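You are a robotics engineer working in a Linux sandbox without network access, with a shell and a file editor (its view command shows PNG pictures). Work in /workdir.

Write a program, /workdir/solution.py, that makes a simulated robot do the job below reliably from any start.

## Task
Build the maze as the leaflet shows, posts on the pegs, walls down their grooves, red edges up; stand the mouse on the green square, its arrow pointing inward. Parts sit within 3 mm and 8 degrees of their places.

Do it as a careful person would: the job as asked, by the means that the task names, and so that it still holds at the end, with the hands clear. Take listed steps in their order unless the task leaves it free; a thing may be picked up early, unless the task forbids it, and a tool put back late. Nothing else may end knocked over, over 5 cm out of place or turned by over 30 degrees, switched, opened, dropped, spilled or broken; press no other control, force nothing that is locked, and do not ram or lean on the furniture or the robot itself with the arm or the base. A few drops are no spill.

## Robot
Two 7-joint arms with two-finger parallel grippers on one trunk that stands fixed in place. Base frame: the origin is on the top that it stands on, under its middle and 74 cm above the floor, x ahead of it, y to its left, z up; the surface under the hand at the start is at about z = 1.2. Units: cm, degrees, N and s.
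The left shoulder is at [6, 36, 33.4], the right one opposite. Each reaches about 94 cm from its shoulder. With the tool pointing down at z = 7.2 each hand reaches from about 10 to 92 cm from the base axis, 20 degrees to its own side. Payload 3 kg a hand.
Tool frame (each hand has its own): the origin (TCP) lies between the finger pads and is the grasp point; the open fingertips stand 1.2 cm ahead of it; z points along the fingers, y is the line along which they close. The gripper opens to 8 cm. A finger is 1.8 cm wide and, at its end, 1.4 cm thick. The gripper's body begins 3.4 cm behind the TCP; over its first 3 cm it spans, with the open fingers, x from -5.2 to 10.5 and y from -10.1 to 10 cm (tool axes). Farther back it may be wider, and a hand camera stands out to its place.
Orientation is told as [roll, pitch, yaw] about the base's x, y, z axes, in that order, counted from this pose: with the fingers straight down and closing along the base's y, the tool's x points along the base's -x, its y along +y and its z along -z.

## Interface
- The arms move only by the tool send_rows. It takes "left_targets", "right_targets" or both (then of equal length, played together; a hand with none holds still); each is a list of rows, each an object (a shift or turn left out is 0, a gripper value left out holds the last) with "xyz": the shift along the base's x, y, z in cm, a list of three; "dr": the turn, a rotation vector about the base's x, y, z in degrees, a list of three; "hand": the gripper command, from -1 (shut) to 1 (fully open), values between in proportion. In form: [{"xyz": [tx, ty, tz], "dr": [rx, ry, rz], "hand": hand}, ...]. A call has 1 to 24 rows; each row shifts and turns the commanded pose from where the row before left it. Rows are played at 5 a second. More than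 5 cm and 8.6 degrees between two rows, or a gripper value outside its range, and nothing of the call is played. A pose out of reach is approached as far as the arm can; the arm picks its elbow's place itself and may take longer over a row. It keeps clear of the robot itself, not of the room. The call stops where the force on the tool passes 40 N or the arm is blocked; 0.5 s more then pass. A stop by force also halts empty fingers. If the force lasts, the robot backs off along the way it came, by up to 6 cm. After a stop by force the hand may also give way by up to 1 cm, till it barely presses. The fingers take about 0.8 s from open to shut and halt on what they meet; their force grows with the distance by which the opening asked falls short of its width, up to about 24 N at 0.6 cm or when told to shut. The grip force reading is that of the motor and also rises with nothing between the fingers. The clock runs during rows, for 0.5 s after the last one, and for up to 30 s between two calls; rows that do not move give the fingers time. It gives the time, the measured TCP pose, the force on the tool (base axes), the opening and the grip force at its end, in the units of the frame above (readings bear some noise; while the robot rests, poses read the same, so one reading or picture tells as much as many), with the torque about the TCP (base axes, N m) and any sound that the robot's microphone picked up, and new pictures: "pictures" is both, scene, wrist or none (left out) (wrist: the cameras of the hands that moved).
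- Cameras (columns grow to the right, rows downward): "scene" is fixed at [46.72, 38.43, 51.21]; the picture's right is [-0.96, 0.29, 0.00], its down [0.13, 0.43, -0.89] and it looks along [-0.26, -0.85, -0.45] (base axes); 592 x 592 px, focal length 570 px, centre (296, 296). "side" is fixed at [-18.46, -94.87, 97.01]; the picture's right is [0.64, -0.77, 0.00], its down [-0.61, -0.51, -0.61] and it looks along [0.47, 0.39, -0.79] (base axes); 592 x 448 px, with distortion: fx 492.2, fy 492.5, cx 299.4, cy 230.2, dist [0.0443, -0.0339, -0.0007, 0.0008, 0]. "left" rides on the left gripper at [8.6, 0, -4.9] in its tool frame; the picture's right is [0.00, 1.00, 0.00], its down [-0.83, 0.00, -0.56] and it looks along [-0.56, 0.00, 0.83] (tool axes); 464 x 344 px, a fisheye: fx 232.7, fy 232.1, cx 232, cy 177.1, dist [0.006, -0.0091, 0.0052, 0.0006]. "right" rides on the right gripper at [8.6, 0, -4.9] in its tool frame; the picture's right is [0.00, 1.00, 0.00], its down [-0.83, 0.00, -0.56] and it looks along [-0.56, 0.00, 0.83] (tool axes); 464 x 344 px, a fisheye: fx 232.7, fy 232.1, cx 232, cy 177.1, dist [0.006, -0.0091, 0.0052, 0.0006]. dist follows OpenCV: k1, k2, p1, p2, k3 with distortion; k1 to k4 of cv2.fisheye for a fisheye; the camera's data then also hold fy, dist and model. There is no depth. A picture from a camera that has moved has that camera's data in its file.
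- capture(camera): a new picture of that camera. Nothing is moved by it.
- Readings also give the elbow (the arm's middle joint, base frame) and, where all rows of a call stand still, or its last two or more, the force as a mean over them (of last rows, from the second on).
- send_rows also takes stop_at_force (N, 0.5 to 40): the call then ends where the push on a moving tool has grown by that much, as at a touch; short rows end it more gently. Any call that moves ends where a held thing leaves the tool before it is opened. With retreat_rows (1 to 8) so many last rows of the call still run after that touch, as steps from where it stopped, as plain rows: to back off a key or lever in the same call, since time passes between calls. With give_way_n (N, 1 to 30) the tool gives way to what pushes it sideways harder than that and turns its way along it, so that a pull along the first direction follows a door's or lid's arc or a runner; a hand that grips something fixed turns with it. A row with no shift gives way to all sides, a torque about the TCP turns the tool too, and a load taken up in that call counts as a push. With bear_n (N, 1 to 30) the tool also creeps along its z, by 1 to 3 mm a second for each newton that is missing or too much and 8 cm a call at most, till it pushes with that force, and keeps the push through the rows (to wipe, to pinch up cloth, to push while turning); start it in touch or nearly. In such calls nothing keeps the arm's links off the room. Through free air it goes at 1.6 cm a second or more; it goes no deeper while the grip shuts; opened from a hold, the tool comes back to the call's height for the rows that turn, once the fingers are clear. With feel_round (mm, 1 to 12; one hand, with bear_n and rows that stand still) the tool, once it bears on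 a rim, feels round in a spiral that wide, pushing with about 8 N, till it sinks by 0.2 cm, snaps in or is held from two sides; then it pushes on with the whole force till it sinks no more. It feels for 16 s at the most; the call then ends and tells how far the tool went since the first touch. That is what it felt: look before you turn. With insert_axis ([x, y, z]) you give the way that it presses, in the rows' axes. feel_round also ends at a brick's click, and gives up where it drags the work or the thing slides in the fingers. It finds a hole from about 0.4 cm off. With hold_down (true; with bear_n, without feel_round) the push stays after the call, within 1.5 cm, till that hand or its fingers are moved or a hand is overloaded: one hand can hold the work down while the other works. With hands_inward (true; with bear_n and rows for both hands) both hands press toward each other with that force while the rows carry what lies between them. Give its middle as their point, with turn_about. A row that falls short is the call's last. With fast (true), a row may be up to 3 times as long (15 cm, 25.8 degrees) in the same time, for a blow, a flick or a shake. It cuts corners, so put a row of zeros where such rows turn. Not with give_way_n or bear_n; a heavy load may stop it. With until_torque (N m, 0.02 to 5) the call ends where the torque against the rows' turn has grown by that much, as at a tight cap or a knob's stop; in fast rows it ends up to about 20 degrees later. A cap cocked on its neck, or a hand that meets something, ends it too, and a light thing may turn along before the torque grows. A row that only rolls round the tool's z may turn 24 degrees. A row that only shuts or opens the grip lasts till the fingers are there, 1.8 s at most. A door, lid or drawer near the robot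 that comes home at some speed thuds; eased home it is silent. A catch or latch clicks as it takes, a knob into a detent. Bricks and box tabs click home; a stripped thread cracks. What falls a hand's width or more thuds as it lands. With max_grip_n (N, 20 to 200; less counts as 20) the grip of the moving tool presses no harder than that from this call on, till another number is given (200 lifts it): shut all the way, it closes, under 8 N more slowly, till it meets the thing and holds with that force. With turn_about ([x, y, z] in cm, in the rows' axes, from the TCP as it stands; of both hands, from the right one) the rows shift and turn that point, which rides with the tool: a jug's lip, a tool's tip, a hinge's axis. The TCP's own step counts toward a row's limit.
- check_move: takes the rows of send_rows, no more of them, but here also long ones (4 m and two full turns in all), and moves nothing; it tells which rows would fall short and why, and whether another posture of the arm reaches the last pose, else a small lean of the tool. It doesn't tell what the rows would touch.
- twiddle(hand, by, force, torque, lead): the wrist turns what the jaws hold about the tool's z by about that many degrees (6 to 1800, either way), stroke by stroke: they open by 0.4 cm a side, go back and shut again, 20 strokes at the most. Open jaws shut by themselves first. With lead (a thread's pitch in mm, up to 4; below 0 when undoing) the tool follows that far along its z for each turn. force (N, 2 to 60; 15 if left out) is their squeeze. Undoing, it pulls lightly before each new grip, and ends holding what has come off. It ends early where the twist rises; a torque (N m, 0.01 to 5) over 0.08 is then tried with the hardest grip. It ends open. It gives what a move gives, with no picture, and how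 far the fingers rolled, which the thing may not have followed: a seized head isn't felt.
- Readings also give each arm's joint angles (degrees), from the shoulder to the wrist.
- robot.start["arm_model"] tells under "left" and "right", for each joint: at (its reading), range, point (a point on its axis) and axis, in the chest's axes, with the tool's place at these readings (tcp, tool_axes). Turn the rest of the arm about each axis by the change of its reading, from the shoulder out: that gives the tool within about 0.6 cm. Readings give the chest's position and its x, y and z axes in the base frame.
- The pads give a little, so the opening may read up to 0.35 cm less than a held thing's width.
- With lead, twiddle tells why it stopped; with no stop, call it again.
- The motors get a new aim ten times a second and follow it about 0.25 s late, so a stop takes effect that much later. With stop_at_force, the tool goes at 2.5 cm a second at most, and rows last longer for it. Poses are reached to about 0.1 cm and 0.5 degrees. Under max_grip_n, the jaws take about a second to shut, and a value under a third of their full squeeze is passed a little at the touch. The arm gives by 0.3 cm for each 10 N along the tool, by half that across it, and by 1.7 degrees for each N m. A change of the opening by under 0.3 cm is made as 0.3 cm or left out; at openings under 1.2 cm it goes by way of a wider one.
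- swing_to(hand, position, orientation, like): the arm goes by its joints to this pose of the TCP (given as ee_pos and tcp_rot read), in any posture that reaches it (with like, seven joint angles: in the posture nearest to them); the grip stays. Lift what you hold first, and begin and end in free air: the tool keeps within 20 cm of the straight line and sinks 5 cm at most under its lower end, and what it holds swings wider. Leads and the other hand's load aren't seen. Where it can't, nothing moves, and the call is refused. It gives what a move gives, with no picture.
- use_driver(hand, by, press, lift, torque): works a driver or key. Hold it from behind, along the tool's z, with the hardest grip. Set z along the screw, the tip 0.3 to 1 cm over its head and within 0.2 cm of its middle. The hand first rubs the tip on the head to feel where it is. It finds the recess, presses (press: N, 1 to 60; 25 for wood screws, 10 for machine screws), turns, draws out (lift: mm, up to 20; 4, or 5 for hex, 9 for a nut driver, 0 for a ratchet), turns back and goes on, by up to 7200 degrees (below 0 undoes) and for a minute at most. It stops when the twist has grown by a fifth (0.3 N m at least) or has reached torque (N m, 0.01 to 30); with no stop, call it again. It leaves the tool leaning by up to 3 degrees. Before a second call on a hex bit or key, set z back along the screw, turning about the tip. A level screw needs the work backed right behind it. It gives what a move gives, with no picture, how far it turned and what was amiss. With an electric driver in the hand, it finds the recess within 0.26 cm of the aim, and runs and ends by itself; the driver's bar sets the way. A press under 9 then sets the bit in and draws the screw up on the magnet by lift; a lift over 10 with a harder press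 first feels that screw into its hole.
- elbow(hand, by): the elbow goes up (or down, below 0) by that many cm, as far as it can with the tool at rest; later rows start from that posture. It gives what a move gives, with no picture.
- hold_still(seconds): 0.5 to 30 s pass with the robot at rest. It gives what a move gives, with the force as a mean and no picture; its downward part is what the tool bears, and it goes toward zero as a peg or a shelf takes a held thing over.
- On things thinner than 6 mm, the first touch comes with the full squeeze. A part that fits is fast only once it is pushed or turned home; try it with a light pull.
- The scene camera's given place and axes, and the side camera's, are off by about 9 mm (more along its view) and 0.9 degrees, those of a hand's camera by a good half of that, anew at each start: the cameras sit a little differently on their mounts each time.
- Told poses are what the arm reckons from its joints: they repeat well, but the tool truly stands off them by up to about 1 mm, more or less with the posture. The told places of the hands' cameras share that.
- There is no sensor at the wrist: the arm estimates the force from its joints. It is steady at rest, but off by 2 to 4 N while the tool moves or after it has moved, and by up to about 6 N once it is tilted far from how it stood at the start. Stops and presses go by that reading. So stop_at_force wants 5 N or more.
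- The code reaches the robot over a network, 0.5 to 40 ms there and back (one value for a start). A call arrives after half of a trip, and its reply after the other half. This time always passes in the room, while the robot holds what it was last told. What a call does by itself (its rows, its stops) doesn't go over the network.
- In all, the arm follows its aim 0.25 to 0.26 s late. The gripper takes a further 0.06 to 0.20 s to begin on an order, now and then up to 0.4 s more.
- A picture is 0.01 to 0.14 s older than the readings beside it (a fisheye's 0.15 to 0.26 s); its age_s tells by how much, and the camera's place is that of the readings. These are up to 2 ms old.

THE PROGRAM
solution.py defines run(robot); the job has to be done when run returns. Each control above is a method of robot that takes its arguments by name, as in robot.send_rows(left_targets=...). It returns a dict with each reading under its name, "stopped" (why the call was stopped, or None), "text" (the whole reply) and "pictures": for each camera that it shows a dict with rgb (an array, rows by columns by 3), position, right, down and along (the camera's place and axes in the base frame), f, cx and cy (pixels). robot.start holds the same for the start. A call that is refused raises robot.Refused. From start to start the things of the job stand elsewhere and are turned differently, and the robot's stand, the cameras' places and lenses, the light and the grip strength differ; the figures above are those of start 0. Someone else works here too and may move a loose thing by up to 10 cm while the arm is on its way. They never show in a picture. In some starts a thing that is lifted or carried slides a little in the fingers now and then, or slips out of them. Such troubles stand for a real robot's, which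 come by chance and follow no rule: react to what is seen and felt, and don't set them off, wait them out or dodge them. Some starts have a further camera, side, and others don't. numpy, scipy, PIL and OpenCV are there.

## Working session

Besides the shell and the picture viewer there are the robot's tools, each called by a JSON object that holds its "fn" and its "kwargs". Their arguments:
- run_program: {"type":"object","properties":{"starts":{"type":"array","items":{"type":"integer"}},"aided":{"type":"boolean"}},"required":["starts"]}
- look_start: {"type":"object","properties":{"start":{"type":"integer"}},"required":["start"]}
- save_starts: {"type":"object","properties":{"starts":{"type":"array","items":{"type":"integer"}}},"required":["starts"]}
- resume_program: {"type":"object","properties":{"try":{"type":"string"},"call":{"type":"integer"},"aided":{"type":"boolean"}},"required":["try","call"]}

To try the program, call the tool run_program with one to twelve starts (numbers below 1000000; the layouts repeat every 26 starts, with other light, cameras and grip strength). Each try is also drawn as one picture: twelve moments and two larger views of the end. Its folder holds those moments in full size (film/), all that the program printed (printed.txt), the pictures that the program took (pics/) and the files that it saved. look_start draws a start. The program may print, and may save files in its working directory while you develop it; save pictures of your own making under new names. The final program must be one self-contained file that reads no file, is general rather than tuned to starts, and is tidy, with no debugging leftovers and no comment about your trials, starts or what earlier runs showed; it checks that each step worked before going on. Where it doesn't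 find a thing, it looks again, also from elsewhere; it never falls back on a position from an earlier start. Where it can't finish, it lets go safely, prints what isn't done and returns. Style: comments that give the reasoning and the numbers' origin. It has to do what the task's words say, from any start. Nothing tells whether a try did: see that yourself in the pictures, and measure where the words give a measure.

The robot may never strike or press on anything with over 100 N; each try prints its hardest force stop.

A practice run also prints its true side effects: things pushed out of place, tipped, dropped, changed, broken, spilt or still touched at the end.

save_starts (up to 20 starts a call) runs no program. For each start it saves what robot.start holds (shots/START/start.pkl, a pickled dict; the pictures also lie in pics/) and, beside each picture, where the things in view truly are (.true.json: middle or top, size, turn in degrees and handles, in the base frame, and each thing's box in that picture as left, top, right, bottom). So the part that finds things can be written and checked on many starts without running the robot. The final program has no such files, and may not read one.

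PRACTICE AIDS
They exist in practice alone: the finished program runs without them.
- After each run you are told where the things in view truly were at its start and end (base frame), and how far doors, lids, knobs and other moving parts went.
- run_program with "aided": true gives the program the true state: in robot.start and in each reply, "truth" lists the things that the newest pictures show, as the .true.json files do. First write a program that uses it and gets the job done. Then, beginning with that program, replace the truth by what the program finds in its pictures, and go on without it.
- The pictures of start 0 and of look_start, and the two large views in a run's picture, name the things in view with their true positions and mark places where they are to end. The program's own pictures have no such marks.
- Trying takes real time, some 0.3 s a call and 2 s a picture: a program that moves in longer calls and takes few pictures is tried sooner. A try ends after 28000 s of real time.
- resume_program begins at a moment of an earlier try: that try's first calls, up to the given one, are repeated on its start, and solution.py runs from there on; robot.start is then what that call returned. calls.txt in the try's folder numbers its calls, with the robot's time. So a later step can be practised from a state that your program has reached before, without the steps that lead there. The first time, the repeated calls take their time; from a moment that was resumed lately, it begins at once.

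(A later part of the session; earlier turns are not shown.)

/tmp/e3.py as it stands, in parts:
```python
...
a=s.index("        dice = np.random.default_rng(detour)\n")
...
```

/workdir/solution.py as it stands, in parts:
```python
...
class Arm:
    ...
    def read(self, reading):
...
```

{"fn": "run_program", "kwargs": {"starts": [3017,3019,3020,3023,3024,3025,3028,3031,3033,3034,3036,3037]}}

```text
start 3017: the program ran to its end; ended at 791 s after 560 calls; force stops 0; side effects: none; picture: runs/068_start3017/film.png
truly, at the start (base frame, cm): maze post middle [44.6, -68.7, 1.8], turned 136.0 degrees; maze post middle [27.7, 9.9, 1.8], turned 32.0 degrees; maze post middle [62.3, -66.6, 1.8], turned 107.0 degrees; maze post middle [31.4, 5.4, 1.8], turned 47.0 degrees; maze post middle [19.5, -80.8, 1.8], turned -136.0 degrees; maze post middle [26.7, -13.8, 1.8], turned -78.0 degrees; maze wall middle [35.0, -14.5, 1.8], turned -41.0 degrees; maze wall middle [11.0, -57.7, 1.8], turned -72.0 degrees; maze wall middle [47.1, -11.3, 1.8], turned 12.0 degrees; maze wall middle [29.9, -74.5, 1.8], turned 122.0 degrees; maze wall middle [51.4, -5.0, 1.8], turned -11.0 degrees; maze wall middle [14.3, -80.9, 1.8], turned 78.0 degrees; maze wall middle [26.0, -7.1, 1.8], turned 63.0 degrees; maze wall middle [40.4, -73.6, 1.8], turned 86.0 degrees; maze wall middle [40.6, 1.4, 1.8], turned -150.0 degrees; robot mouse middle [40.2, -87.8, 1.1], turned -97.0 degrees
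truly, at the end (base frame, cm): maze post middle [31.6, -38.6, 3.0], turned 180.0 degrees; maze post middle [41.2, -38.6, 3.0], turned 91.0 degrees; maze post middle [41.2, -48.2, 3.0], turned 90.0 degrees; maze post middle [31.6, -29.0, 3.0], turned -1.0 degrees; maze post middle [31.6, -48.2, 3.0], turned -90.0 degrees; maze post middle [41.2, -29.0, 3.0], turned -89.0 degrees; maze wall middle [22.1, -43.4, 3.0], turned 90.0 degrees; maze wall middle [22.0, -53.1, 3.0], turned -90.0 degrees; maze wall middle [31.6, -53.0, 3.0], turned -90.0 degrees; maze wall middle [26.9, -28.9, 3.0], turned -180.0 degrees; maze wall middle [36.4, -38.6, 3.0], turned 0.0 degrees; maze wall middle [36.4, -29.1, 3.0], turned -180.0 degrees; maze wall middle [22.0, -33.8, 3.0], turned 90.0 degrees; maze wall middle [46.1, -48.2, 3.0], turned 180.0 degrees; maze wall middle [41.3, -43.4, 3.0], turned -90.0 degrees; robot mouse middle [26.8, -24.3, 2.3], turned -90.0 degrees
Trying again: the fingers did not close on the wall.
Trying again: a wall is no longer where it was.
Trying again: the fingers did not close on the mouse.
Trying again: a mouse is no longer where it was.

start 3019: the program ran to its end; ended at 656 s after 499 calls; force stops 0; side effects: none; picture: runs/068_start3019/film.png
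truly, at the start (base frame, cm): maze post middle [41.2, -63.4, 1.8], turned -50.0 degrees; maze post middle [24.4, -12.2, 1.8], turned -148.0 degrees; maze post middle [39.3, -68.0, 1.8], turned 151.0 degrees; maze post middle [15.4, -2.8, 1.8], turned 150.0 degrees; maze post middle [18.8, -60.3, 1.8], turned -123.0 degrees; maze post middle [35.0, 5.9, 1.8], turned -99.0 degrees; maze wall middle [64.6, -8.7, 1.8], turned 9.0 degrees; maze wall middle [39.0, -77.2, 1.8], turned -3.0 degrees; maze wall middle [49.6, 2.2, 1.8], turned 49.0 degrees; maze wall middle [13.1, -73.1, 1.8], turned 48.0 degrees; maze wall middle [57.9, -17.7, 1.8], turned 27.0 degrees; maze wall middle [53.0, -72.4, 1.8], turned -102.0 degrees; maze wall middle [17.2, -20.8, 1.8], turned -122.0 degrees; maze wall middle [32.3, -86.3, 1.8], turned 27.0 degrees; maze wall middle [25.3, 0.9, 1.8], turned 28.0 degrees; robot mouse middle [21.3, -66.8, 1.1], turned -81.0 degrees
truly, at the end (base frame, cm): maze post middle [31.6, -48.2, 3.0], turned 0.0 degrees; maze post middle [41.2, -38.6, 3.0], turned -179.0 degrees; maze post middle [31.6, -29.0, 3.0], turned -180.0 degrees; maze post middle [41.2, -48.2, 3.0], turned 88.0 degrees; maze post middle [41.2, -29.0, 3.0], turned 0.0 degrees; maze post middle [31.6, -38.6, 3.0], turned 179.0 degrees; maze wall middle [41.2, -43.4, 3.0], turned -90.0 degrees; maze wall middle [46.1, -48.2, 3.0], turned 0.0 degrees; maze wall middle [36.4, -38.7, 3.0], turned 0.0 degrees; maze wall middle [36.4, -29.0, 3.0], turned 180.0 degrees; maze wall middle [22.0, -53.0, 3.0], turned -90.0 degrees; maze wall middle [26.8, -29.0, 3.0], turned 0.0 degrees; maze wall middle [22.0, -43.4, 3.0], turned 90.0 degrees; maze wall middle [22.0, -33.8, 3.0],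 turned 90.0 degrees; maze wall middle [31.6, -53.0, 3.0], turned -90.0 degrees; robot mouse middle [26.8, -24.2, 2.3], turned -90.0 degrees

start 3020: the program ran to its end; ended at 717 s after 566 calls; force stops 0; side effects: none; picture: runs/068_start3020/film.png
truly, at the start (base frame, cm): maze post middle [26.9, -58.7, 1.8], turned -43.0 degrees; maze post middle [24.6, 12.3, 1.8], turned 84.0 degrees; maze post middle [36.4, -62.6, 1.8], turned 163.0 degrees; maze post middle [15.6, 24.4, 1.8], turned 121.0 degrees; maze post middle [29.5, -54.2, 1.8], turned -23.0 degrees; maze post middle [21.1, 23.0, 1.8], turned -140.0 degrees; maze wall middle [16.7, -11.8, 1.8], turned -177.0 degrees; maze wall middle [41.0, -45.6, 1.8], turned -167.0 degrees; maze wall middle [38.2, 9.9, 1.8], turned -151.0 degrees; maze wall middle [43.4, -55.6, 1.8], turned -121.0 degrees; maze wall middle [34.5, 22.1, 1.8], turned -142.0 degrees; maze wall middle [26.6, -50.5, 1.8], turned -173.0 degrees; maze wall middle [47.1, 18.4, 1.8], turned -87.0 degrees; maze wall middle [48.8, -66.2, 1.8], turned -170.0 degrees; maze wall middle [14.7, 1.8, 1.8], turned -85.0 degrees; robot mouse middle [57.9, -44.4, 1.1], turned 101.0 degrees
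truly, at the end (base frame, cm): maze post middle [31.6, -9.0, 3.0], turned 90.0 degrees; maze post middle [31.6, -28.2, 3.0], turned 0.0 degrees; maze post middle [41.2, -28.2, 3.0], turned -90.0 degrees; maze post middle [41.2, -9.0, 3.0], turned -179.0 degrees; maze post middle [41.2, -18.6, 3.0], turned 0.0 degrees; maze post middle [31.6, -18.6, 3.0], turned -91.0 degrees; maze wall middle [31.6, -33.0, 3.0], turned -90.0 degrees; maze wall middle [36.5, -9.0, 3.0], turned -180.0 degrees; maze wall middle [46.1, -28.2, 3.0], turned 0.0 degrees; maze wall middle [26.8, -9.0, 3.0], turned 0.0 degrees; maze wall middle [41.3, -23.3, 3.0], turned 90.0 degrees; maze wall middle [22.0, -23.5, 3.0], turned -90.0 degrees; maze wall middle [36.4, -18.6, 3.0], turned -180.0 degrees; maze wall middle [22.0, -13.8, 3.0], turned -90.0 degrees; maze wall middle [22.0, -33.0, 3.0], turned 90.0 degrees; robot mouse middle [26.8, -4.1, 2.3], turned -90.0 degrees
Trying again: the fingers met something on their way down to a post.
Searching: a wall slipped out of the fingers.

start 3023: the program ran to its end; ended at 707 s after 522 calls; force stops 0; side effects: none; picture: runs/068_start3023/film.png
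truly, at the start (base frame, cm): maze post middle [15.4, -74.5, 1.8], turned 95.0 degrees; maze post middle [9.5, -19.2, 1.8], turned 163.0 degrees; maze post middle [15.9, -50.4, 1.8], turned -67.0 degrees; maze post middle [11.7, -6.3, 1.8], turned 96.0 degrees; maze post middle [53.1, -64.6, 1.8], turned 69.0 degrees; maze post middle [56.3, 6.4, 1.8], turned 13.0 degrees; maze wall middle [31.4, 1.7, 1.8], turned -2.0 degrees; maze wall middle [16.1, -67.8, 1.8], turned -70.0 degrees; maze wall middle [14.6, 15.8, 1.8], turned 136.0 degrees; maze wall middle [22.0, -62.2, 1.8], turned -77.0 degrees; maze wall middle [51.4, 0.7, 1.8], turned -98.0 degrees; maze wall middle [40.2, -74.3, 1.8], turned 61.0 degrees; maze wall middle [44.2, 7.6, 1.8], turned 69.0 degrees; maze wall middle [32.7, -53.0, 1.8], turned -28.0 degrees; maze wall middle [39.8, -2.1, 1.8], turned -13.0 degrees; robot mouse middle [53.3, -57.5, 1.1], turned -120.0 degrees
truly, at the end (base frame, cm): maze post middle [31.6, -19.0, 3.0], turned -180.0 degrees; maze post middle [41.2, -28.6, 3.0], turned 95.0 degrees; maze post middle [41.2, -19.0, 3.0], turned -5.0 degrees; maze post middle [41.2, -38.2, 3.0], turned 90.0 degrees; maze post middle [31.6, -28.6, 3.0], turned 90.0 degrees; maze post middle [31.6, -38.2, 3.0], turned -89.0 degrees; maze wall middle [31.7, -43.0, 3.0], turned -90.0 degrees; maze wall middle [22.0, -33.4, 3.0], turned 90.0 degrees; maze wall middle [36.4, -18.9, 3.0], turned -180.0 degrees; maze wall middle [22.0, -23.8, 3.0], turned 89.0 degrees; maze wall middle [41.3, -33.4, 3.0], turned 90.0 degrees; maze wall middle [46.1, -38.2, 3.0], turned -180.0 degrees; maze wall middle [36.4, -28.6, 3.0], turned 0.0 degrees; maze wall middle [22.0, -43.0, 3.0], turned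 -90.0 degrees; maze wall middle [26.9, -19.0, 3.0], turned -180.0 degrees; robot mouse middle [26.9, -14.2, 2.3], turned -90.0 degrees

start 3024: the program ran to its end; ended at 771 s after 535 calls; force stops 0; side effects: none; picture: runs/068_start3024/film.png
truly, at the start (base frame, cm): maze post middle [51.2, -69.7, 1.8], turned 179.0 degrees; maze post middle [35.8, 5.9, 1.8], turned 21.0 degrees; maze post middle [8.2, -69.1, 1.8], turned 162.0 degrees; maze post middle [11.3, -6.2, 1.8], turned 3.0 degrees; maze post middle [33.8, -62.6, 1.8], turned -8.0 degrees; maze post middle [25.7, 3.6, 1.8], turned 153.0 degrees; maze wall middle [16.2, -22.2, 1.8], turned -79.0 degrees; maze wall middle [34.5, -84.4, 1.8], turned 170.0 degrees; maze wall middle [34.1, -7.8, 1.8], turned -142.0 degrees; maze wall middle [37.0, -75.0, 1.8], turned -140.0 degrees; maze wall middle [4.0, -18.5, 1.8], turned -94.0 degrees; maze wall middle [17.4, -47.5, 1.8], turned -42.0 degrees; maze wall middle [45.0, -2.0, 1.8], turned 99.0 degrees; maze wall middle [16.8, -62.3, 1.8], turned 169.0 degrees; maze wall middle [47.1, -11.2, 1.8], turned -31.0 degrees; robot mouse middle [60.8, -69.3, 1.1], turned 43.0 degrees
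truly, at the end (base frame, cm): maze post middle [31.6, -38.6, 3.0], turned -90.0 degrees; maze post middle [31.6, -29.0, 3.0], turned -90.0 degrees; maze post middle [41.2, -29.0, 3.0], turned -90.0 degrees; maze post middle [41.2, -48.2, 3.0], turned 0.0 degrees; maze post middle [41.2, -38.6, 3.0], turned 90.0 degrees; maze post middle [31.6, -48.2, 3.0], turned 90.0 degrees; maze wall middle [22.0, -33.8, 3.0], turned -90.0 degrees; maze wall middle [36.5, -38.7, 3.0], turned 180.0 degrees; maze wall middle [26.9, -29.1, 3.0], turned 180.0 degrees; maze wall middle [46.1, -48.3, 3.0], turned 0.0 degrees; maze wall middle [22.0, -53.0, 3.0], turned 90.0 degrees; maze wall middle [22.1, -43.3, 3.0], turned -90.0 degrees; maze wall middle [41.2, -43.5, 3.0], turned -90.0 degrees; maze wall middle [36.5, -29.1, 3.0], turned 180.0 degrees; maze wall middle [31.7, -53.0, 3.0], turned -90.0 degrees; robot mouse middle [26.8, -24.2, 2.3], turned -90.0 degrees
Trying again: no clear way for the right arm.
Trying again: no clear way for the right arm.

start 3025: the program ran to its end; ended at 690 s after 520 calls; force stops 0; side effects: none; picture: runs/068_start3025/film.png
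truly, at the start (base frame, cm): maze post middle [32.3, -38.1, 1.8], turned 38.0 degrees; maze post middle [32.5, 30.9, 1.8], turned 31.0 degrees; maze post middle [34.9, -32.3, 1.8], turned -77.0 degrees; maze post middle [34.2, 42.7, 1.8], turned -129.0 degrees; maze post middle [29.9, -27.4, 1.8], turned 157.0 degrees; maze post middle [14.9, 20.7, 1.8], turned -174.0 degrees; maze wall middle [39.9, 49.3, 1.8], turned -54.0 degrees; maze wall middle [37.7, -26.8, 1.8], turned -172.0 degrees; maze wall middle [21.1, 41.5, 1.8], turned 172.0 degrees; maze wall middle [32.1, -21.6, 1.8], turned 167.0 degrees; maze wall middle [40.1, 36.5, 1.8], turned -166.0 degrees; maze wall middle [50.8, -39.7, 1.8], turned 82.0 degrees; maze wall middle [64.4, 28.3, 1.8], turned 69.0 degrees; maze wall middle [36.6, -43.6, 1.8], turned -95.0 degrees; maze wall middle [32.1, 26.0, 1.8], turned 172.0 degrees; robot mouse middle [12.3, -18.3, 1.1], turned 88.0 degrees
truly, at the end (base frame, cm): maze post middle [41.2, -8.2, 3.0], turned -90.0 degrees; maze post middle [31.6, 11.0, 3.0], turned -180.0 degrees; maze post middle [31.6, 1.4, 3.0], turned 87.0 degrees; maze post middle [41.2, 1.4, 3.0], turned 180.0 degrees; maze post middle [41.2, 11.0, 3.0], turned 85.0 degrees; maze post middle [31.6, -8.2, 3.0], turned -90.0 degrees; maze wall middle [41.2, -3.5, 3.0], turned 90.0 degrees; maze wall middle [36.4, 1.3, 3.0], turned -180.0 degrees; maze wall middle [22.0, 6.2, 3.0], turned 90.0 degrees; maze wall middle [22.0, -13.0, 3.0], turned 90.0 degrees; maze wall middle [46.0, -8.2, 3.0], turned 0.0 degrees; maze wall middle [26.7, 11.1, 3.0], turned 180.0 degrees; maze wall middle [22.0, -3.4, 3.0], turned 90.0 degrees; maze wall middle [36.4, 11.1, 3.0], turned 0.0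 degrees; maze wall middle [31.7, -12.9, 3.0], turned 90.0 degrees; robot mouse middle [26.7, 15.8, 2.3], turned -90.0 degrees

start 3028: the program ran to its end; ended at 638 s after 503 calls; force stops 0; side effects: none; picture: runs/068_start3028/film.png
truly, at the start (base frame, cm): maze post middle [22.5, -52.2, 1.8], turned -88.0 degrees; maze post middle [16.6, -6.0, 1.8], turned 12.0 degrees; maze post middle [41.7, -61.9, 1.8], turned 117.0 degrees; maze post middle [34.7, 2.8, 1.8], turned -9.0 degrees; maze post middle [43.8, -55.6, 1.8], turned -111.0 degrees; maze post middle [24.8, 8.6, 1.8], turned 149.0 degrees; maze wall middle [9.1, 11.9, 1.8], turned -130.0 degrees; maze wall middle [58.5, -54.1, 1.8], turned 31.0 degrees; maze wall middle [12.7, 1.2, 1.8], turned 130.0 degrees; maze wall middle [15.7, -54.0, 1.8], turned -15.0 degrees; maze wall middle [27.1, -0.1, 1.8], turned -105.0 degrees; maze wall middle [14.9, -63.0, 1.8], turned 63.0 degrees; maze wall middle [53.0, 2.6, 1.8], turned 20.0 degrees; maze wall middle [51.8, -66.9, 1.8], turned 21.0 degrees; maze wall middle [48.5, -2.6, 1.8], turned -175.0 degrees; robot mouse middle [28.9, -68.9, 1.1], turned -5.0 degrees
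truly, at the end (base frame, cm): maze post middle [41.2, -19.0, 3.0], turned 2.0 degrees; maze post middle [41.2, -28.6, 3.0], turned 0.0 degrees; maze post middle [31.6, -19.0, 3.0], turned 180.0 degrees; maze post middle [31.6, -28.6, 3.0], turned -90.0 degrees; maze post middle [41.2, -38.2, 3.0], turned -5.0 degrees; maze post middle [31.6, -38.2, 3.0], turned 90.0 degrees; maze wall middle [36.3, -18.9, 3.0], turned 0.0 degrees; maze wall middle [22.0, -33.4, 3.0], turned -90.0 degrees; maze wall middle [22.1, -23.8, 3.0], turned -90.0 degrees; maze wall middle [22.1, -43.0, 3.0], turned -90.0 degrees; maze wall middle [46.1, -38.3, 3.0], turned -180.0 degrees; maze wall middle [31.6, -43.0, 3.0], turned 90.0 degrees; maze wall middle [26.8, -19.0, 3.0], turned 180.0 degrees; maze wall middle [41.2, -33.4, 3.0], turned -90.0 degrees; maze wall middle [36.4, -28.6, 3.0], turned 180.0 degrees; robot mouse middle [26.8, -14.2, 2.3], turned -90.0 degrees
Trying again: a post is no longer where it was.

start 3031: the program ran to its end; ended at 685 s after 511 calls; force stops 0; side effects: none; picture: runs/068_start3031/film.png
truly, at the start (base frame, cm): maze post middle [27.2, -52.5, 1.8], turned 139.0 degrees; maze post middle [58.0, 0.4, 1.8], turned -37.0 degrees; maze post middle [21.1, -57.2, 1.8], turned 23.0 degrees; maze post middle [39.9, 11.9, 1.8], turned -61.0 degrees; maze post middle [36.3, -52.0, 1.8], turned 134.0 degrees; maze post middle [28.8, 16.2, 1.8], turned 97.0 degrees; maze wall middle [8.8, -11.7, 1.8], turned -39.0 degrees; maze wall middle [58.0, -57.3, 1.8], turned 85.0 degrees; maze wall middle [23.4, 3.6, 1.8], turned 106.0 degrees; maze wall middle [50.2, -70.1, 1.8], turned -149.0 degrees; maze wall middle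 [44.6, 1.2, 1.8], turned -81.0 degrees; maze wall middle [11.4, -62.9, 1.8], turned 117.0 degrees; maze wall middle [59.3, 8.7, 1.8], turned 155.0 degrees; maze wall middle [30.7, -58.5, 1.8], turned -2.0 degrees; maze wall middle [31.5, 2.8, 1.8], turned -4.0 degrees; robot mouse middle [21.2, -79.2, 1.1], turned 93.0 degrees
truly, at the end (base frame, cm): maze post middle [41.2, -19.0, 3.0], turned -179.0 degrees; maze post middle [41.2, -38.2, 3.0], turned 95.0 degrees; maze post middle [41.2, -28.6, 3.0], turned 94.0 degrees; maze post middle [31.6, -38.2, 3.0], turned -90.0 degrees; maze post middle [31.6, -19.0, 3.0], turned 180.0 degrees; maze post middle [31.6, -28.6, 3.0], turned 0.0 degrees; maze wall middle [22.1, -23.8, 3.0], turned 90.0 degrees; maze wall middle [22.0, -33.4, 3.0], turned -90.0 degrees; maze wall middle [31.6, -43.0, 3.0], turned -90.0 degrees; maze wall middle [41.2, -33.4, 3.0], turned 89.0 degrees; maze wall middle [46.0, -38.1, 3.0], turned 179.0 degrees; maze wall middle [22.1, -43.0, 3.0], turned 90.0 degrees; maze wall middle [36.4, -28.6, 3.0], turned 180.0 degrees; maze wall middle [36.4, -19.0, 3.0], turned 0.0 degrees; maze wall middle [26.9, -19.0, 3.0], turned 0.0 degrees; robot mouse middle [26.8, -14.2, 2.3], turned -90.0 degrees

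start 3033: the program ran to its end; ended at 794 s after 571 calls; force stops 0; side effects: none; picture: runs/068_start3033/film.png
truly, at the start (base frame, cm): maze post middle [37.2, -57.0, 1.8], turned -76.0 degrees; maze post middle [26.1, 16.0, 1.8], turned -33.0 degrees; maze post middle [46.0, -56.6, 1.8], turned -85.0 degrees; maze post middle [17.3, -12.3, 1.8], turned -71.0 degrees; maze post middle [25.3, -53.7, 1.8], turned -54.0 degrees; maze post middle [11.9, -3.4, 1.8], turned 63.0 degrees; maze wall middle [17.2, 16.6, 1.8], turned 160.0 degrees; maze wall middle [57.8, -56.7, 1.8], turned 17.0 degrees; maze wall middle [31.7, 3.1, 1.8], turned 14.0 degrees; maze wall middle [35.4, -46.1, 1.8], turned 90.0 degrees; maze wall middle [15.9, 27.1, 1.8], turned 8.0 degrees; maze wall middle [31.9, -68.7, 1.8], turned -118.0 degrees; maze wall middle [8.9, 9.7, 1.8], turned -169.0 degrees; maze wall middle [48.4, -49.0, 1.8], turned 125.0 degrees; maze wall middle [46.4, 23.2, 1.8], turned -136.0 degrees; robot mouse middle [19.1, -60.2, 1.1], turned 53.0 degrees
truly, at the end (base frame, cm): maze post middle [41.2, -28.2, 3.0], turned 179.0 degrees; maze post middle [31.6, -18.6, 3.0], turned -91.0 degrees; maze post middle [31.6, -28.2, 3.0], turned -90.0 degrees; maze post middle [41.2, -18.6, 3.0], turned -177.0 degrees; maze post middle [31.6, -9.0, 3.0], turned 90.0 degrees; maze post middle [41.2, -9.0, 3.0], turned 0.0 degrees; maze wall middle [46.1, -28.3, 3.0], turned -180.0 degrees; maze wall middle [41.3, -23.4, 3.0], turned 90.0 degrees; maze wall middle [22.0, -13.8, 3.0], turned 91.0 degrees; maze wall middle [36.4, -9.0, 3.0], turned -180.0 degrees; maze wall middle [22.1, -23.4, 3.0], turned 90.0 degrees; maze wall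 middle [26.9, -9.1, 3.0], turned 0.0 degrees; maze wall middle [22.0, -33.1, 3.0], turned 90.0 degrees; maze wall middle [31.5, -32.9, 3.0], turned 90.0 degrees; maze wall middle [36.4, -18.6, 3.0], turned -180.0 degrees; robot mouse middle [26.8, -4.1, 2.3], turned -90.0 degrees

start 3034: the program ran to its end; ended at 716 s after 522 calls; force stops 0; side effects: none; picture: runs/068_start3034/film.png
truly, at the start (base frame, cm): maze post middle [32.5, -95.4, 1.8], turned -40.0 degrees; maze post middle [24.4, -1.1, 1.8], turned 82.0 degrees; maze post middle [6.6, -54.7, 1.8], turned -41.0 degrees; maze post middle [30.7, -7.9, 1.8], turned 160.0 degrees; maze post middle [25.3, -86.1, 1.8], turned 9.0 degrees; maze post middle [54.0, -18.5, 1.8], turned -71.0 degrees; maze wall middle [31.3, -13.4, 1.8], turned 149.0 degrees; maze wall middle [15.0, -79.4, 1.8], turned 158.0 degrees; maze wall middle [21.0, -14.7, 1.8], turned -151.0 degrees; maze wall middle [11.4, -85.0, 1.8], turned 21.0 degrees; maze wall middle [4.9, -20.5, 1.8], turned 31.0 degrees; maze wall middle [34.4, -83.2, 1.8], turned 125.0 degrees; maze wall middle [36.1, -24.0, 1.8], turned -160.0 degrees; maze wall middle [48.8, -79.4, 1.8], turned 81.0 degrees; maze wall middle [44.2, -19.2, 1.8], turned -92.0 degrees; robot mouse middle [26.2, -76.9, 1.1], turned -144.0 degrees
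truly, at the end (base frame, cm): maze post middle [31.6, -48.6, 3.0], turned -95.0 degrees; maze post middle [41.2, -39.0, 3.0], turned -179.0 degrees; maze post middle [41.2, -58.2, 3.0], turned -90.0 degrees; maze post middle [41.2, -48.6, 3.0], turned 0.0 degrees; maze post middle [31.6, -39.0, 3.0], turned 88.0 degrees; maze post middle [31.6, -58.2, 3.0], turned 0.0 degrees; maze wall middle [22.0, -43.8, 3.0], turned 90.0 degrees; maze wall middle [26.8, -38.9, 3.0], turned -180.0 degrees; maze wall middle [22.0, -53.4, 3.0], turned 90.0 degrees; maze wall middle [46.1, -58.2, 3.0], turned 0.0 degrees; maze wall middle [22.0, -63.0, 3.0], turned -90.0 degrees; maze wall middle [41.3, -53.5, 3.0], turned -90.0 degrees; maze wall middle [31.7, -63.0, 3.0], turned 90.0 degrees; maze wall middle [36.5, -48.7, 3.0], turned -180.0 degrees; maze wall middle [36.5, -39.1, 3.0], turned -180.0 degrees; robot mouse middle [26.7, -34.2, 2.3], turned -89.0 degrees
Trying again: the post has been moved.
Trying again: the fingers did not close on the mouse.
Trying again: a mouse is no longer where it was.

start 3036: the program ran to its end; ended at 768 s after 590 calls; force stops 0; side effects: none; picture: runs/068_start3036/film.png
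truly, at the start (base frame, cm): maze post middle [28.9, -66.3, 1.8], turned -17.0 degrees; maze post middle [30.2, -1.9, 1.8], turned -53.0 degrees; maze post middle [24.1, -67.1, 1.8], turned -70.0 degrees; maze post middle [25.6, 10.6, 1.8], turned -65.0 degrees; maze post middle [31.3, -79.6, 1.8], turned -106.0 degrees; maze post middle [16.4, -13.2, 1.8], turned -172.0 degrees; maze wall middle [35.3, -7.8, 1.8], turned -85.0 degrees; maze wall middle [17.3, -61.5, 1.8], turned 104.0 degrees; maze wall middle [38.5, -5.9, 1.8], turned -88.0 degrees; maze wall middle [40.0, -84.0, 1.8], turned 94.0 degrees; maze wall middle [9.2, -19.6, 1.8], turned -97.0 degrees; maze wall middle [56.0, -66.7, 1.8], turned -107.0 degrees; maze wall middle [45.7, -4.3, 1.8], turned 37.0 degrees; maze wall middle [37.4, -64.5, 1.8], turned 148.0 degrees; maze wall middle [55.4, -8.8, 1.8], turned -102.0 degrees; robot mouse middle [12.4, -74.3, 1.1], turned -77.0 degrees
truly, at the end (base frame, cm): maze post middle [31.6, -48.2, 3.0], turned 90.0 degrees; maze post middle [31.6, -29.0, 3.0], turned -90.0 degrees; maze post middle [41.2, -38.6, 3.0], turned -88.0 degrees; maze post middle [41.2, -29.0, 3.0], turned 0.0 degrees; maze post middle [31.6, -38.6, 3.0], turned -90.0 degrees; maze post middle [41.2, -48.2, 3.0], turned 91.0 degrees; maze wall middle [36.5, -29.0, 3.0], turned 180.0 degrees; maze wall middle [22.0, -33.8, 3.0], turned -90.0 degrees; maze wall middle [46.1, -48.2, 3.0], turned 180.0 degrees; maze wall middle [36.5, -38.6, 3.0], turned 180.0 degrees; maze wall middle [22.0, -53.0, 3.0], turned 90.0 degrees; maze wall middle [22.1, -43.4, 3.0], turned -90.0 degrees; maze wall middle [41.2, -43.4, 3.0], turned -90.0 degrees; maze wall middle [31.6, -53.0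, 3.0], turned 90.0 degrees; maze wall middle [26.8, -29.1, 3.0], turned 180.0 degrees; robot mouse middle [26.8, -24.1, 2.3], turned -90.0 degrees
Trying again: the wall does not go in.
Trying again: the wall does not go in.
Trying again: the wall does not show in the fingers as it should.

start 3037: the program ran to its end; ended at 669 s after 502 calls; force stops 0; side effects: none; picture: runs/068_start3037/film.png
truly, at the start (base frame, cm): maze post middle [23.2, -80.8, 1.8], turned 0.0 degrees; maze post middle [32.4, -20.4, 1.8], turned -19.0 degrees; maze post middle [22.5, -74.8, 1.8], turned 48.0 degrees; maze post middle [45.6, -9.3, 1.8], turned -161.0 degrees; maze post middle [6.3, -61.0, 1.8], turned -112.0 degrees; maze post middle [22.5, -16.2, 1.8], turned 68.0 degrees; maze wall middle [7.4, -10.4, 1.8], turned 83.0 degrees; maze wall middle [33.6, -72.9, 1.8], turned -164.0 degrees; maze wall middle [42.6, -25.6, 1.8], turned 3.0 degrees; maze wall middle [40.1, -84.3, 1.8], turned 114.0 degrees; maze wall middle [60.0, -17.3, 1.8], turned -144.0 degrees; maze wall middle [53.9, -73.1, 1.8], turned -162.0 degrees; maze wall middle [17.4, -20.6, 1.8], turned -73.0 degrees; maze wall middle [53.8, -81.2, 1.8], turned -37.0 degrees; maze wall middle [35.4, -15.3, 1.8], turned 4.0 degrees; robot mouse middle [7.9, -73.1, 1.1], turned -42.0 degrees
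truly, at the end (base frame, cm): maze post middle [31.6, -48.6, 3.0], turned 90.0 degrees; maze post middle [41.2, -39.0, 3.0], turned -86.0 degrees; maze post middle [31.6, -58.2, 3.0], turned -88.0 degrees; maze post middle [31.6, -39.0, 3.0], turned 179.0 degrees; maze post middle [41.2, -58.2, 3.0], turned 0.0 degrees; maze post middle [41.2, -48.6, 3.0], turned -1.0 degrees; maze wall middle [22.0, -63.0, 3.0], turned 90.0 degrees; maze wall middle [46.1, -58.2, 3.0], turned -180.0 degrees; maze wall middle [36.4, -39.1, 3.0], turned 0.0 degrees; maze wall middle [41.2, -53.4, 3.0], turned -90.0 degrees; maze wall middle [22.0, -53.4, 3.0], turned 90.0 degrees; maze wall middle [31.7, -63.0, 3.0], turned -90.0 degrees; maze wall middle [22.0, -43.8, 3.0], turned 90.0 degrees; maze wall middle [36.4, -48.6, 3.0], turned 0.0 degrees; maze wall middle [26.8, -39.0, 3.0], turned 0.0 degrees; robot mouse middle [26.8, -34.3, 2.3], turned -90.0 degrees
```

View /workdir/runs/068_start3036/film.png

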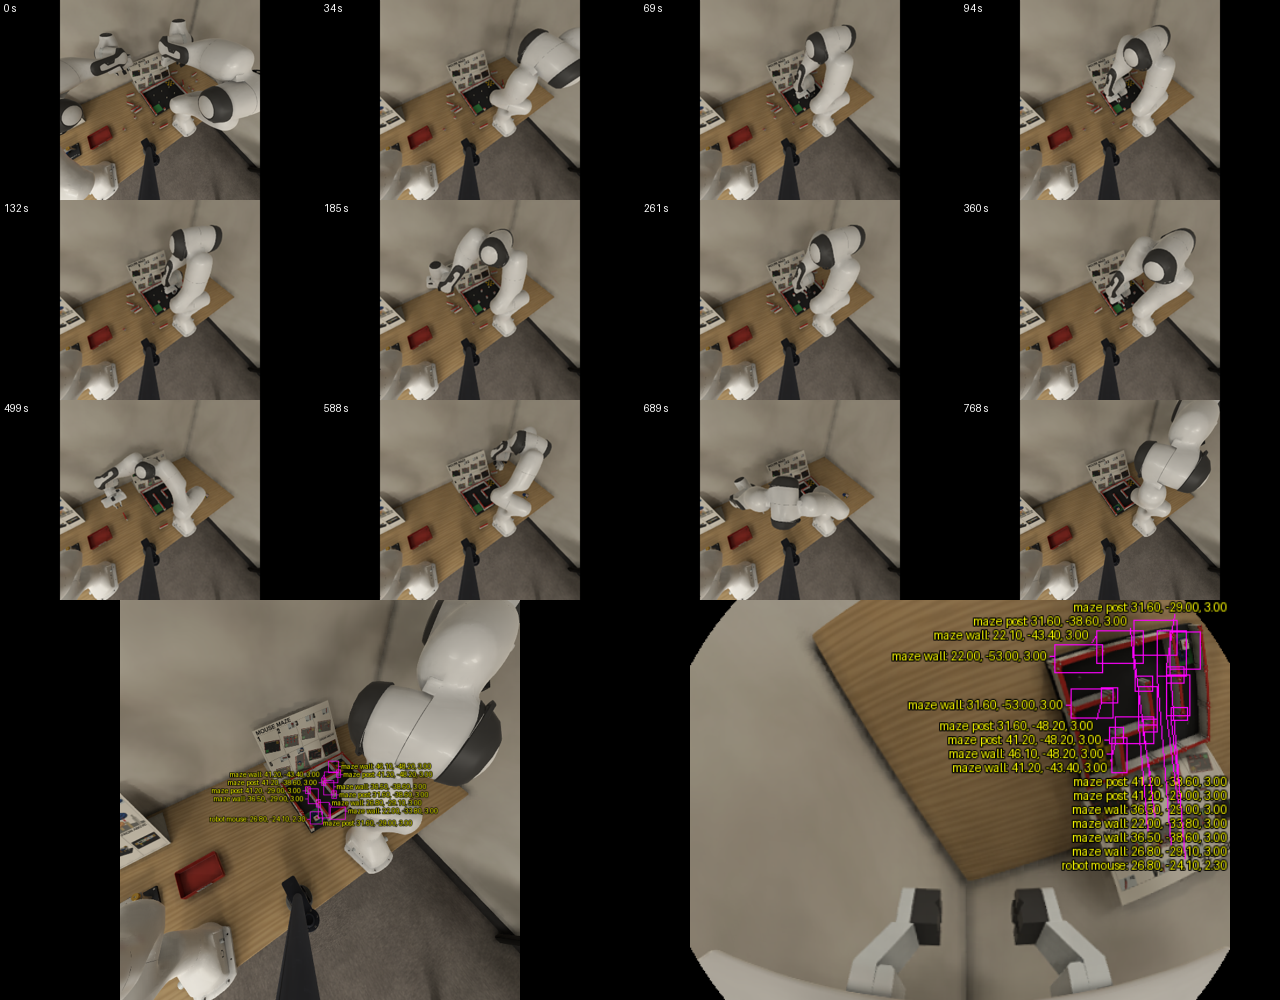

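View /workdir/runs/068_start3020/film.png

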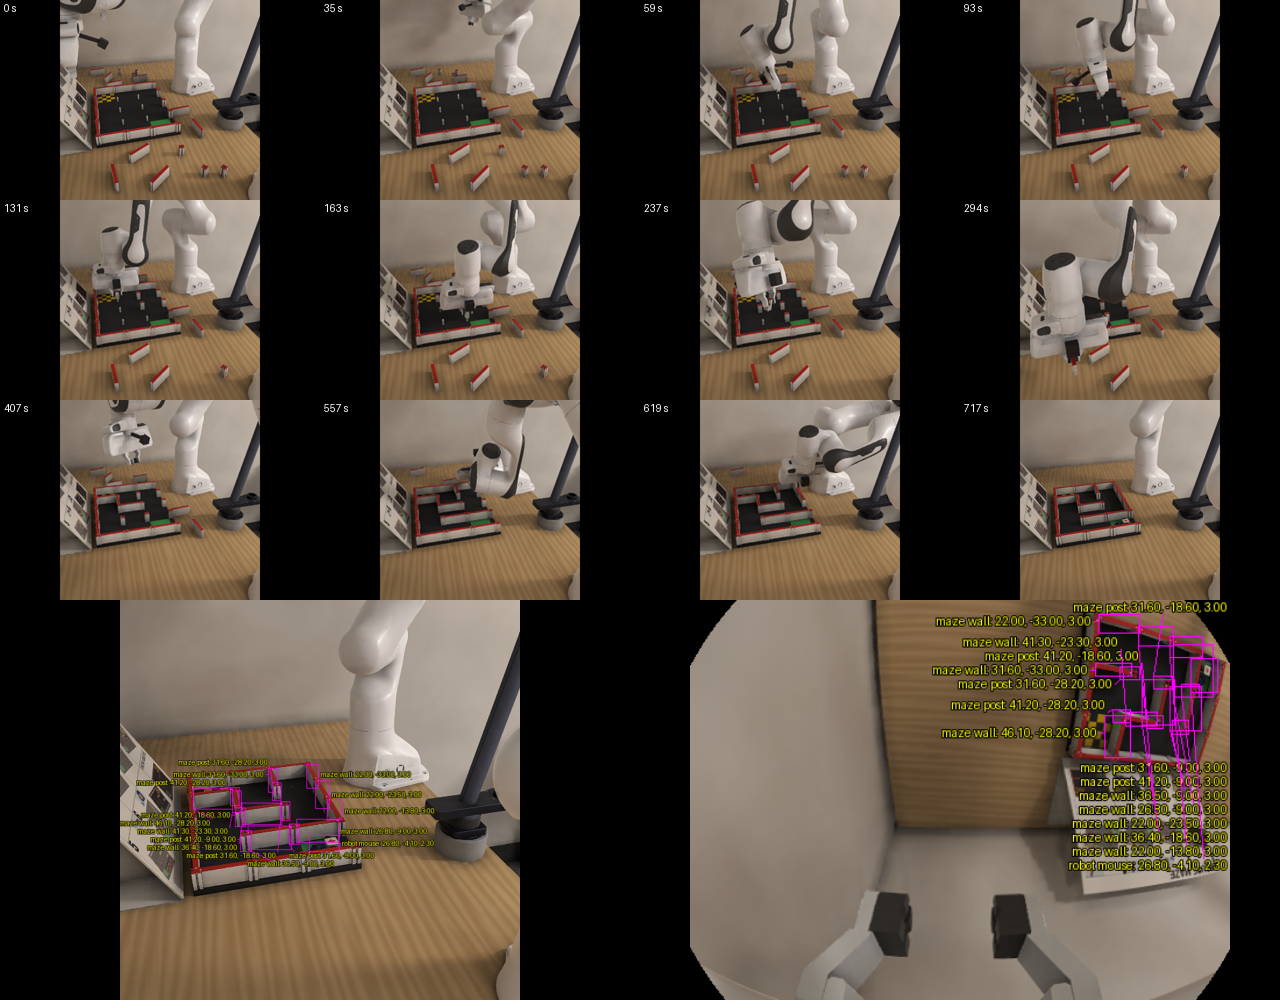

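```bash
cd /workdir && cmp solution.py dev/final_068.py && echo same && grep -n -i "trial\|earlier run\|start [0-9]\|layout\|debug\|todo\|truth\|\btried\b\|\bruns\b\|practice\|open(\|np.load\|imread\|imwrite\|sleep" solution.py | cut -c1-170; sed -n 1,60p solution.py
```

```text
same
1368:            # The robot may refuse a leg that seems clear: then another goal is tried, and a roundabout way.
1450:        tried = [tool for each, tool, _ in self.sightings if each is arm]
1454:            leans = (17, 34) if tried else (0, 17)
1456:                       if all(norm(untwist(inv(old) @ tool)[3:]) > 55 for old in tried)]
1459:            tried.append(options[0][0])
2196:        from above tells that poorly, so if the hand has felt the part at its seat, this is tried first."""
2260:        self.room.mishaps.append(self.heading)  # if it does not follow, another stroke is tried
"""Builds the leaflet's maze and stands the mouse on its green square.

Everything is found with the hands' cameras, by fitting the kit's edges to their pictures.
The board also serves to calibrate these cameras. For each slot, in the leaflet's order,
the program picks the part, arm and grip that leave most room, takes the part by its top,
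measures part and board in one picture just over the slot, lowers it by feel, and
measures the result. A part that no grip takes straight to its slot is first set down
at a handier spot, or pushed there. One that was moved or has fallen is searched for;
if it lies on its side, the other hand takes it over to stand it up again.
"""

import contextlib
import functools
import itertools

import cv2
import numpy as np
from scipy.optimize import least_squares
from scipy.spatial.transform import Rotation


# ---------------------------------------------------------------------------
# Poses: 4 x 4 matrices; lengths in cm, angles in degrees
# ---------------------------------------------------------------------------

def pose(rotation=np.eye(3), place=(0, 0, 0)):
    matrix = np.eye(4)
    matrix[:3, :3], matrix[:3, 3] = rotation, place
    return matrix


def shift(x=0.0, y=0.0, z=0.0):
    return pose(place=(x, y, z))


def turn(axis, angle):
    return pose(Rotation.from_euler(axis, angle, degrees=True).as_matrix())


def inv(matrix):
    return pose(matrix[:3, :3].T, -matrix[:3, :3].T @ matrix[:3, 3])


def apply(matrix, points):
    return np.asarray(points, float) @ matrix[:3, :3].T + matrix[:3, 3]


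def twist(six):
    """The pose of a shift (3 numbers) and a rotation vector (3 numbers)."""
    return pose(Rotation.from_rotvec(six[3:], degrees=True).as_matrix(), six[:3])


def untwist(matrix):
    return np.r_[matrix[:3, 3], Rotation.from_matrix(matrix[:3, :3]).as_rotvec(degrees=True)]


def angle_between(first, second):
    return norm(untwist(inv(first) @ second)[3:])
```

```bash
cd /workdir && python - <<'E'
import ast,collections
src=open('solution.py').read(); t=ast.parse(src)
used=collections.Counter()
for n in ast.walk(t):
    if isinstance(n,ast.Name) and isinstance(n.ctx,ast.Load): used[n.id]+=1
    if isinstance(n,ast.Attribute): used[n.attr]+=1
defs=[]
for n in ast.walk(t):
    if isinstance(n,(ast.FunctionDef,ast.ClassDef)): defs.append(n.name)
for n in t.body:
    if isinstance(n,ast.Assign):
        for x in n.targets:
            defs+= [e.id for e in ast.walk(x) if isinstance(e,ast.Name)]
    if isinstance(n,(ast.Import,ast.ImportFrom)):
        defs+=[(a.asname or a.name).split('.')[0] for a in n.names]
print('unused:',[d for d in defs if not used[d] and not d.startswith('__')])
E
grep -n "#" solution.py | grep -v "# ---" | cut -c1-175 | sed -n 1,200p | awk '{ $1=$1 };1' | cut -c1-150 | head -190
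```

```text
unused: ['run']
23:# Poses: 4 x 4 matrices; lengths in cm, angles in degrees
79:DOWN = pose(np.diag([-1.0, 1.0, -1.0])) # the tool at roll = pitch = yaw = 0
111:# The kit, as measured in calibrated close-ups
113:# A part's frame lies in the middle of its foot, z up, x along a wall or along
114:# the mouse's arrow. The board's frame lies on the table under its middle, with
115:# x away from the open side.
117:PITCH = 9.6 # from peg to peg
118:FLOOR = 1.2 # the board's top over the table
119:HEIGHT = 3.6 # of posts and walls
120:PEG = (0.25, 2.2) # half width, height
121:CAP = 0.16 # how far the red reaches down the sides
122:HALF = {'post': (0.8, 0.8), 'wall': (4.25, 0.5), 'mouse': (2.85, 2.3)} # with tongues and wheels
124:WALL_BODY = 3.9 # half length of a wall without its tongues
125:SQUARE = 3.9 # half side of the green and of the chequered square
126:# The block between the mouse's wheels bears a white label with the arrow.
129:# Its blue circuit board: the left half of the outline, and the heights of its faces.
131:AXLE, HUB = np.array([BLOCK_AT, 0, 1.06]), 0.69 # the middle between the wheels; a yellow hub's radius
132:ALIKE = {'post': (0, 90, 180, 270), 'wall': (0, 180), 'mouse': (0,)} # turns that change nothing
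134:# The leaflet's steps 2 to 6. A node is (column, row), counted as in its plan
135:# "from above": column 0 to 4 from the left, row 0 to 3 from the open side.
143:# What its step 1 shows as standing already: the rim's posts and three of its sides.
204:# What falls across an edge: redness, green or yellow, blueness, whiteness; or the shade changes either way.
303: # Its sides are blue too, so an edge shows where just one of its two faces does.
333:# Pictures of a hand's camera, and fitting edges to them
372: # The tint is cut off just past 0, or a cap would seem wider beside the green square.
375: # Even small, blurred caps reach a tint of 30; wood and blue stay under 12.
378: # The image circle leaves the corners black.
449: # A white face seen edge on, within 7 degrees, is too thin to show.
465: # The steepest fall, nearer ones preferred; then the centre of the fall round it.
472: # The grain is under 2 grey levels; the kit's edges fall by 30 and more.
511:# An arm: its joints, its shape and its moves
538: self.offers = 0 # how often it was held out to the other hand
554:# The right hand in the tool's frame, from pictures of one hand by the other;
555:# what the robot adds was felt out with check_move.
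557: balls((0,), np.linspace(-8, 8, 7), (-5.7, -8.6), 2.3, 0.6) # the body
558: + balls((-5.1,), (-1.2, 1.2), (-4.7, -7.8), 0.4, 0.5) # the box on its back
559: + balls((9.3,), (0,), (-6.2,), 2.4) + balls((5.5,), (0,), (-7.6,), 1.2) # the camera on its stalk
560: + balls((0,), (0,), (-13.5, -19, -23), 4.6, 0.3) # the wrist
564: balls((-5.1, -3.5), (-1.2, 0, 1.2), (-4.7, -6.25), 0.4), # that box's faces, too close for a wall to pass
565: balls((-1.9, 1.9), np.linspace(-9.7, 9.7, 11), (-3.8,), 0.4), # the body's lower edges
566: balls((-1.9, 1.9), (-9.7, 9.7), (-6,), 0.75, 0.2), # its ends
567: balls((-1, 1), (-9.7, 9.7), (-11,), 0, 0.6)]) # the corners over them
569:# Either hand as boxes, 0.6 cm larger than life: body, back, camera and wrist.
606: # Link lengths, as robot.start['arm_model'] tells them: shoulder to elbow, the
607: # elbow's offset, elbow to wrist, the wrist's offset, wrist to TCP.
609: # The balls of links(): wrist (2), forearm (4), elbow (3), upper arm (2), shoulder (2).
617: # The left arm is the right one's mirror image, so it counts its joints 1, 3, 5 and 7 the other way round.
621: self.mount = self.told_mount # until the camera is calibrated
624: # -- readings --
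647: # Only fingers that shut all the way are empty; they may also have slid to a narrower place.
664: # -- kinematics --
709: # The distance from wrist to shoulder sets the elbow, its direction joints 5 and 6.
722: # The elbow is straight at 27 degrees.
729: # -- moves --
789: # The arm has a say in where its elbow goes; from a quite different posture, the planned way on is void.
807:# What is in the way, and ways round it
810:# The robot's camera mast (foot, plate and leaning pole) and the back of an arm's base.
814:# Upright columns as the robot reckons them (felt out with check_move): radius, bottom, top.
816:FOOT_ASIDE = (0.4, 0.65) # a base's foot lies this far ahead of its axis and toward the mast
817:FOOT_GUARD = 9.4 # how far the base bulges out over its foot, from about a wall's height up (felt with a wall)
818:# The board is screwed to a bench that stands in a corner of the room.
819:BOARD_AHEAD = 36.0 # of the robot, give or take 2 cm
820:BENCH_FRONT, BENCH_BACK, BENCH_END = -45.0, 38.2, -60.0 # from the board's middle
822:# Further along it stand a scrap tray, another kit and that kit's leaflet.
824:# The leaflet leans back by 30 degrees; its frame lies in the middle of its lower edge.
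826:LEAFLET_FOOT = 18.0 # behind the board's middle, give or take a few cm
834: self.presses = 0 # how often it was pressed toward a seat
835: self.escapes = 0 # how often a hand came for it in vain
859: self.built = [] # slots
861: self.mishaps = [] # (arm, the tool's pose at which something went wrong)
862: self.nooks = [] # places where a part could not be taken
950: # On a straight move the arm picks its elbow's place itself, up to 3 cm off the planned one.
951: # From wrist to upper arm:
988: # The fingers go slowly and stop at a touch, so they may pass the leaflet and the room's walls at 0.4 cm.
996: # The forearm's cap stands out 2.5 cm farther beside the wrist than the robot reckons for its own body.
1011: # Each has a twin with joints 1 and 3 half a turn round.
1012: # From the more wound-up of the two there is hardly a way back.
1080: # The hand stays over parts that are not known yet, and nowhere comes closer to things than at its ends.
1086: # Clear paths grow from both ends, by way of random postures ever farther off the line, till two of them meet.
1092: # From either end itself if that is clear, else from the nearest of its paths.
1105:# Finding things in a picture
1108:LEVEL = np.array([1, 1, 0.01, 0.01, 0.01, 10]) # how a part that stands on the table may lie off a guess
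1109:# The share of its top's edges that makes a part sure; the cap of a wall that lies flat reaches about 0.7.
1122: # The known distance of the squares makes up for the camera's uncertain height.
1162: yield 'post', [frame @ turn('z', yaw) for yaw in (0, 30, 60)] # too small for its patch to tell its turn
1171: # The mouse's arrow, or a piece of a wall's cap, must not pass for a post.
1188: paper = np.median(blue / (red + 1), 0) # white, grey and black have twice the wood's share of blue
1216: if held.kind == 'wall' and share < 0.6: # its long sides alone reach about that, wherever it is along them
1229:# Finding parts that have fallen
1249: signs = cv2.morphologyEx(signs, cv2.MORPH_CLOSE, np.ones((3, 3))) * lit # over a post's dark groove
1292: # It rests on the table or on something, within nothing, and within half a wall's length of seed.
1328: # Only the edges tell top from foot and nose from tail. Most parts come to lie flat, so that is believed sooner.
1340:# Getting to know the bench
1343:ALOFT = FLOOR + HEIGHT + 4 # a hand that is not at work on the table stays this high
1344:LOOK_DOWN = pose(np.array([Y, X, -Z]).T) # a camera that looks straight down, as it does from an unturned hand
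1353: self.sightings = [] # (arm, its tool's pose, the board's pose in its camera's frame)
1354: self.hints = [] # places where a part was last, before it fell or vanished
1368: # The robot may refuse a leg that seems clear: then another goal is tried, and a roundabout way.
1400: arm.jaws(2) # open fingers hide more
1404: # -- the board and the cameras --
1409: # Up and back is away from the leaflet and the wall behind it, wherever they are.
1433: # Told poses agree to about 0.04 cm and 0.1 degrees; a mount is off by about 0.6 cm and 0.6 degrees.
1488: # -- the loose parts --
1495: def steep(point): # the steeper the view, the better it tells a place
1507: # Two parts cannot overlap, so a wall that does is the known one, shifted along its length.
1519: # Even in a glare its top keeps a tint of over 10.
1605: doubt[near[best]] *= 0.6 # or a place that cannot be seen would be chosen for ever
1607: # The nearer a place that shows, the less likely a part is overlooked there.
1627:# Grips
1630:HOVER = 6.5 # over a grip's pose: a held part's foot then passes 1.7 cm over the rim
1631:SLACK = 0.7 # how much wider than a part the fingers open to let it go
1632:STAND_OFF = 15.0 # how far from the part a hand begins and ends a handover
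1656: # A hand is tilted far to reach in beside an arm's base, so it comes and goes on a slant.
1663: # The fingers pass the part with 0.5 cm to spare, all the way down.
1701: # A wall right before an arm's base can be put in only from the side, held by its very end.
1713: # Tilted far, the pads reach 1.5 cm past the TCP, which may then stay short of the part.
1717: # With so little of it between them, pads that come much askew squeeze the part out.
1726: # By its wheels, either way; its tapered nose gives a hold only from above or below.
1754: # 0.3 cm higher than for building, which leaves the other fingers room on a post.
1772:# Choosing a part, an arm and a grip
1785: # On a slant, the hand may meet things that are clear of it at either end.
1808: # The pads must not swing the part toward a base's bulge: a standing one wedges fast under it.
1816: # A wall that is well in its grooves may be let go early; it slides down by itself.
1854: # What the other hand cannot take over will have to be laid down and taken again.
1868: # On a part's top, the edge of a tilted finger slips more readily than its flat end.
1893: # A standing wall is so narrow that it topples if it is dragged more than about 25 degrees off its line.
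1898: # In a corridor all places seem alike, so those near where a part was stuck count less.
1908: # Dragged, it follows best if pressed in its middle; but only an end or an edge may be within reach.
1914: # For a push the tips come down 2.1 cm behind the part, 0.7 cm clear of it.
1922: move.cost += cost + 2 * (not beside) # a push is surer
1942: # What has fallen on the board is easiest to get at before more walls stand,
1943: # and a wall in the open side would fence in what is right before it.
1953: # Parts of other kinds may stand in the way.
1964: # -- where a held part can go --
1996: # Both hands point down as well as they can, each from its own side.
2002: # A part that fell from here would be harder to get off the board than off the table.
2017:# Taking parts up and putting them in
2020:ENTRY = {'post': PEG[1], 'wall': HEIGHT, 'mouse': 0.0} # how high a part's foot is where it meets its peg or grooves
2021:PROBES = [(0, 0), (0, 0), (0, 0.1), (0, -0.1), (0.1, 0), (-0.1, 0)] # a tongue has about this much play in its groove
2028: self.heading = None # (arm, the tool's pose that it is on its way to)
2047: # -- taking up --
2091: # The fingertips may just touch the floor beside a flat part.
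2095: # Pads that come askew mostly turn a post to suit them, but they may also catch it by its corners.
2106: # Pads close a little further on a part that slides; a wall that is held by its end may then hang down.
2123: # -- putting in --
2142: # The last bit is felt, for the part may slide down in the fingers at any moment.
2158: # Feeling round presses with 8 N, which would swivel a wall that is held off its middle.
2166: # A wall that has caught on a post with one end swivels with hardly any force.
2186: # One picture tells the place of a wall that has slid only to about 0.4 cm; it is better taken anew.
2238: # Seen from its side, a wall does show its height.
2247: # -- putting right --
2260: self.room.mishaps.append(self.heading) # if it does not follow, another stroke is tried
2268: # The force reading may be 4 N off. Fingertips that slide off the part may catch on what is beside it.
2333:# The job
2359: # Nothing seems possible: look again, and give what went wrong before another chance.
2382: self.room.mishaps.append(self.heading) # so near to its place it may have caught on something
2419: except Exception as fault: # whatever it was, the hands have to end empty and clear
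```

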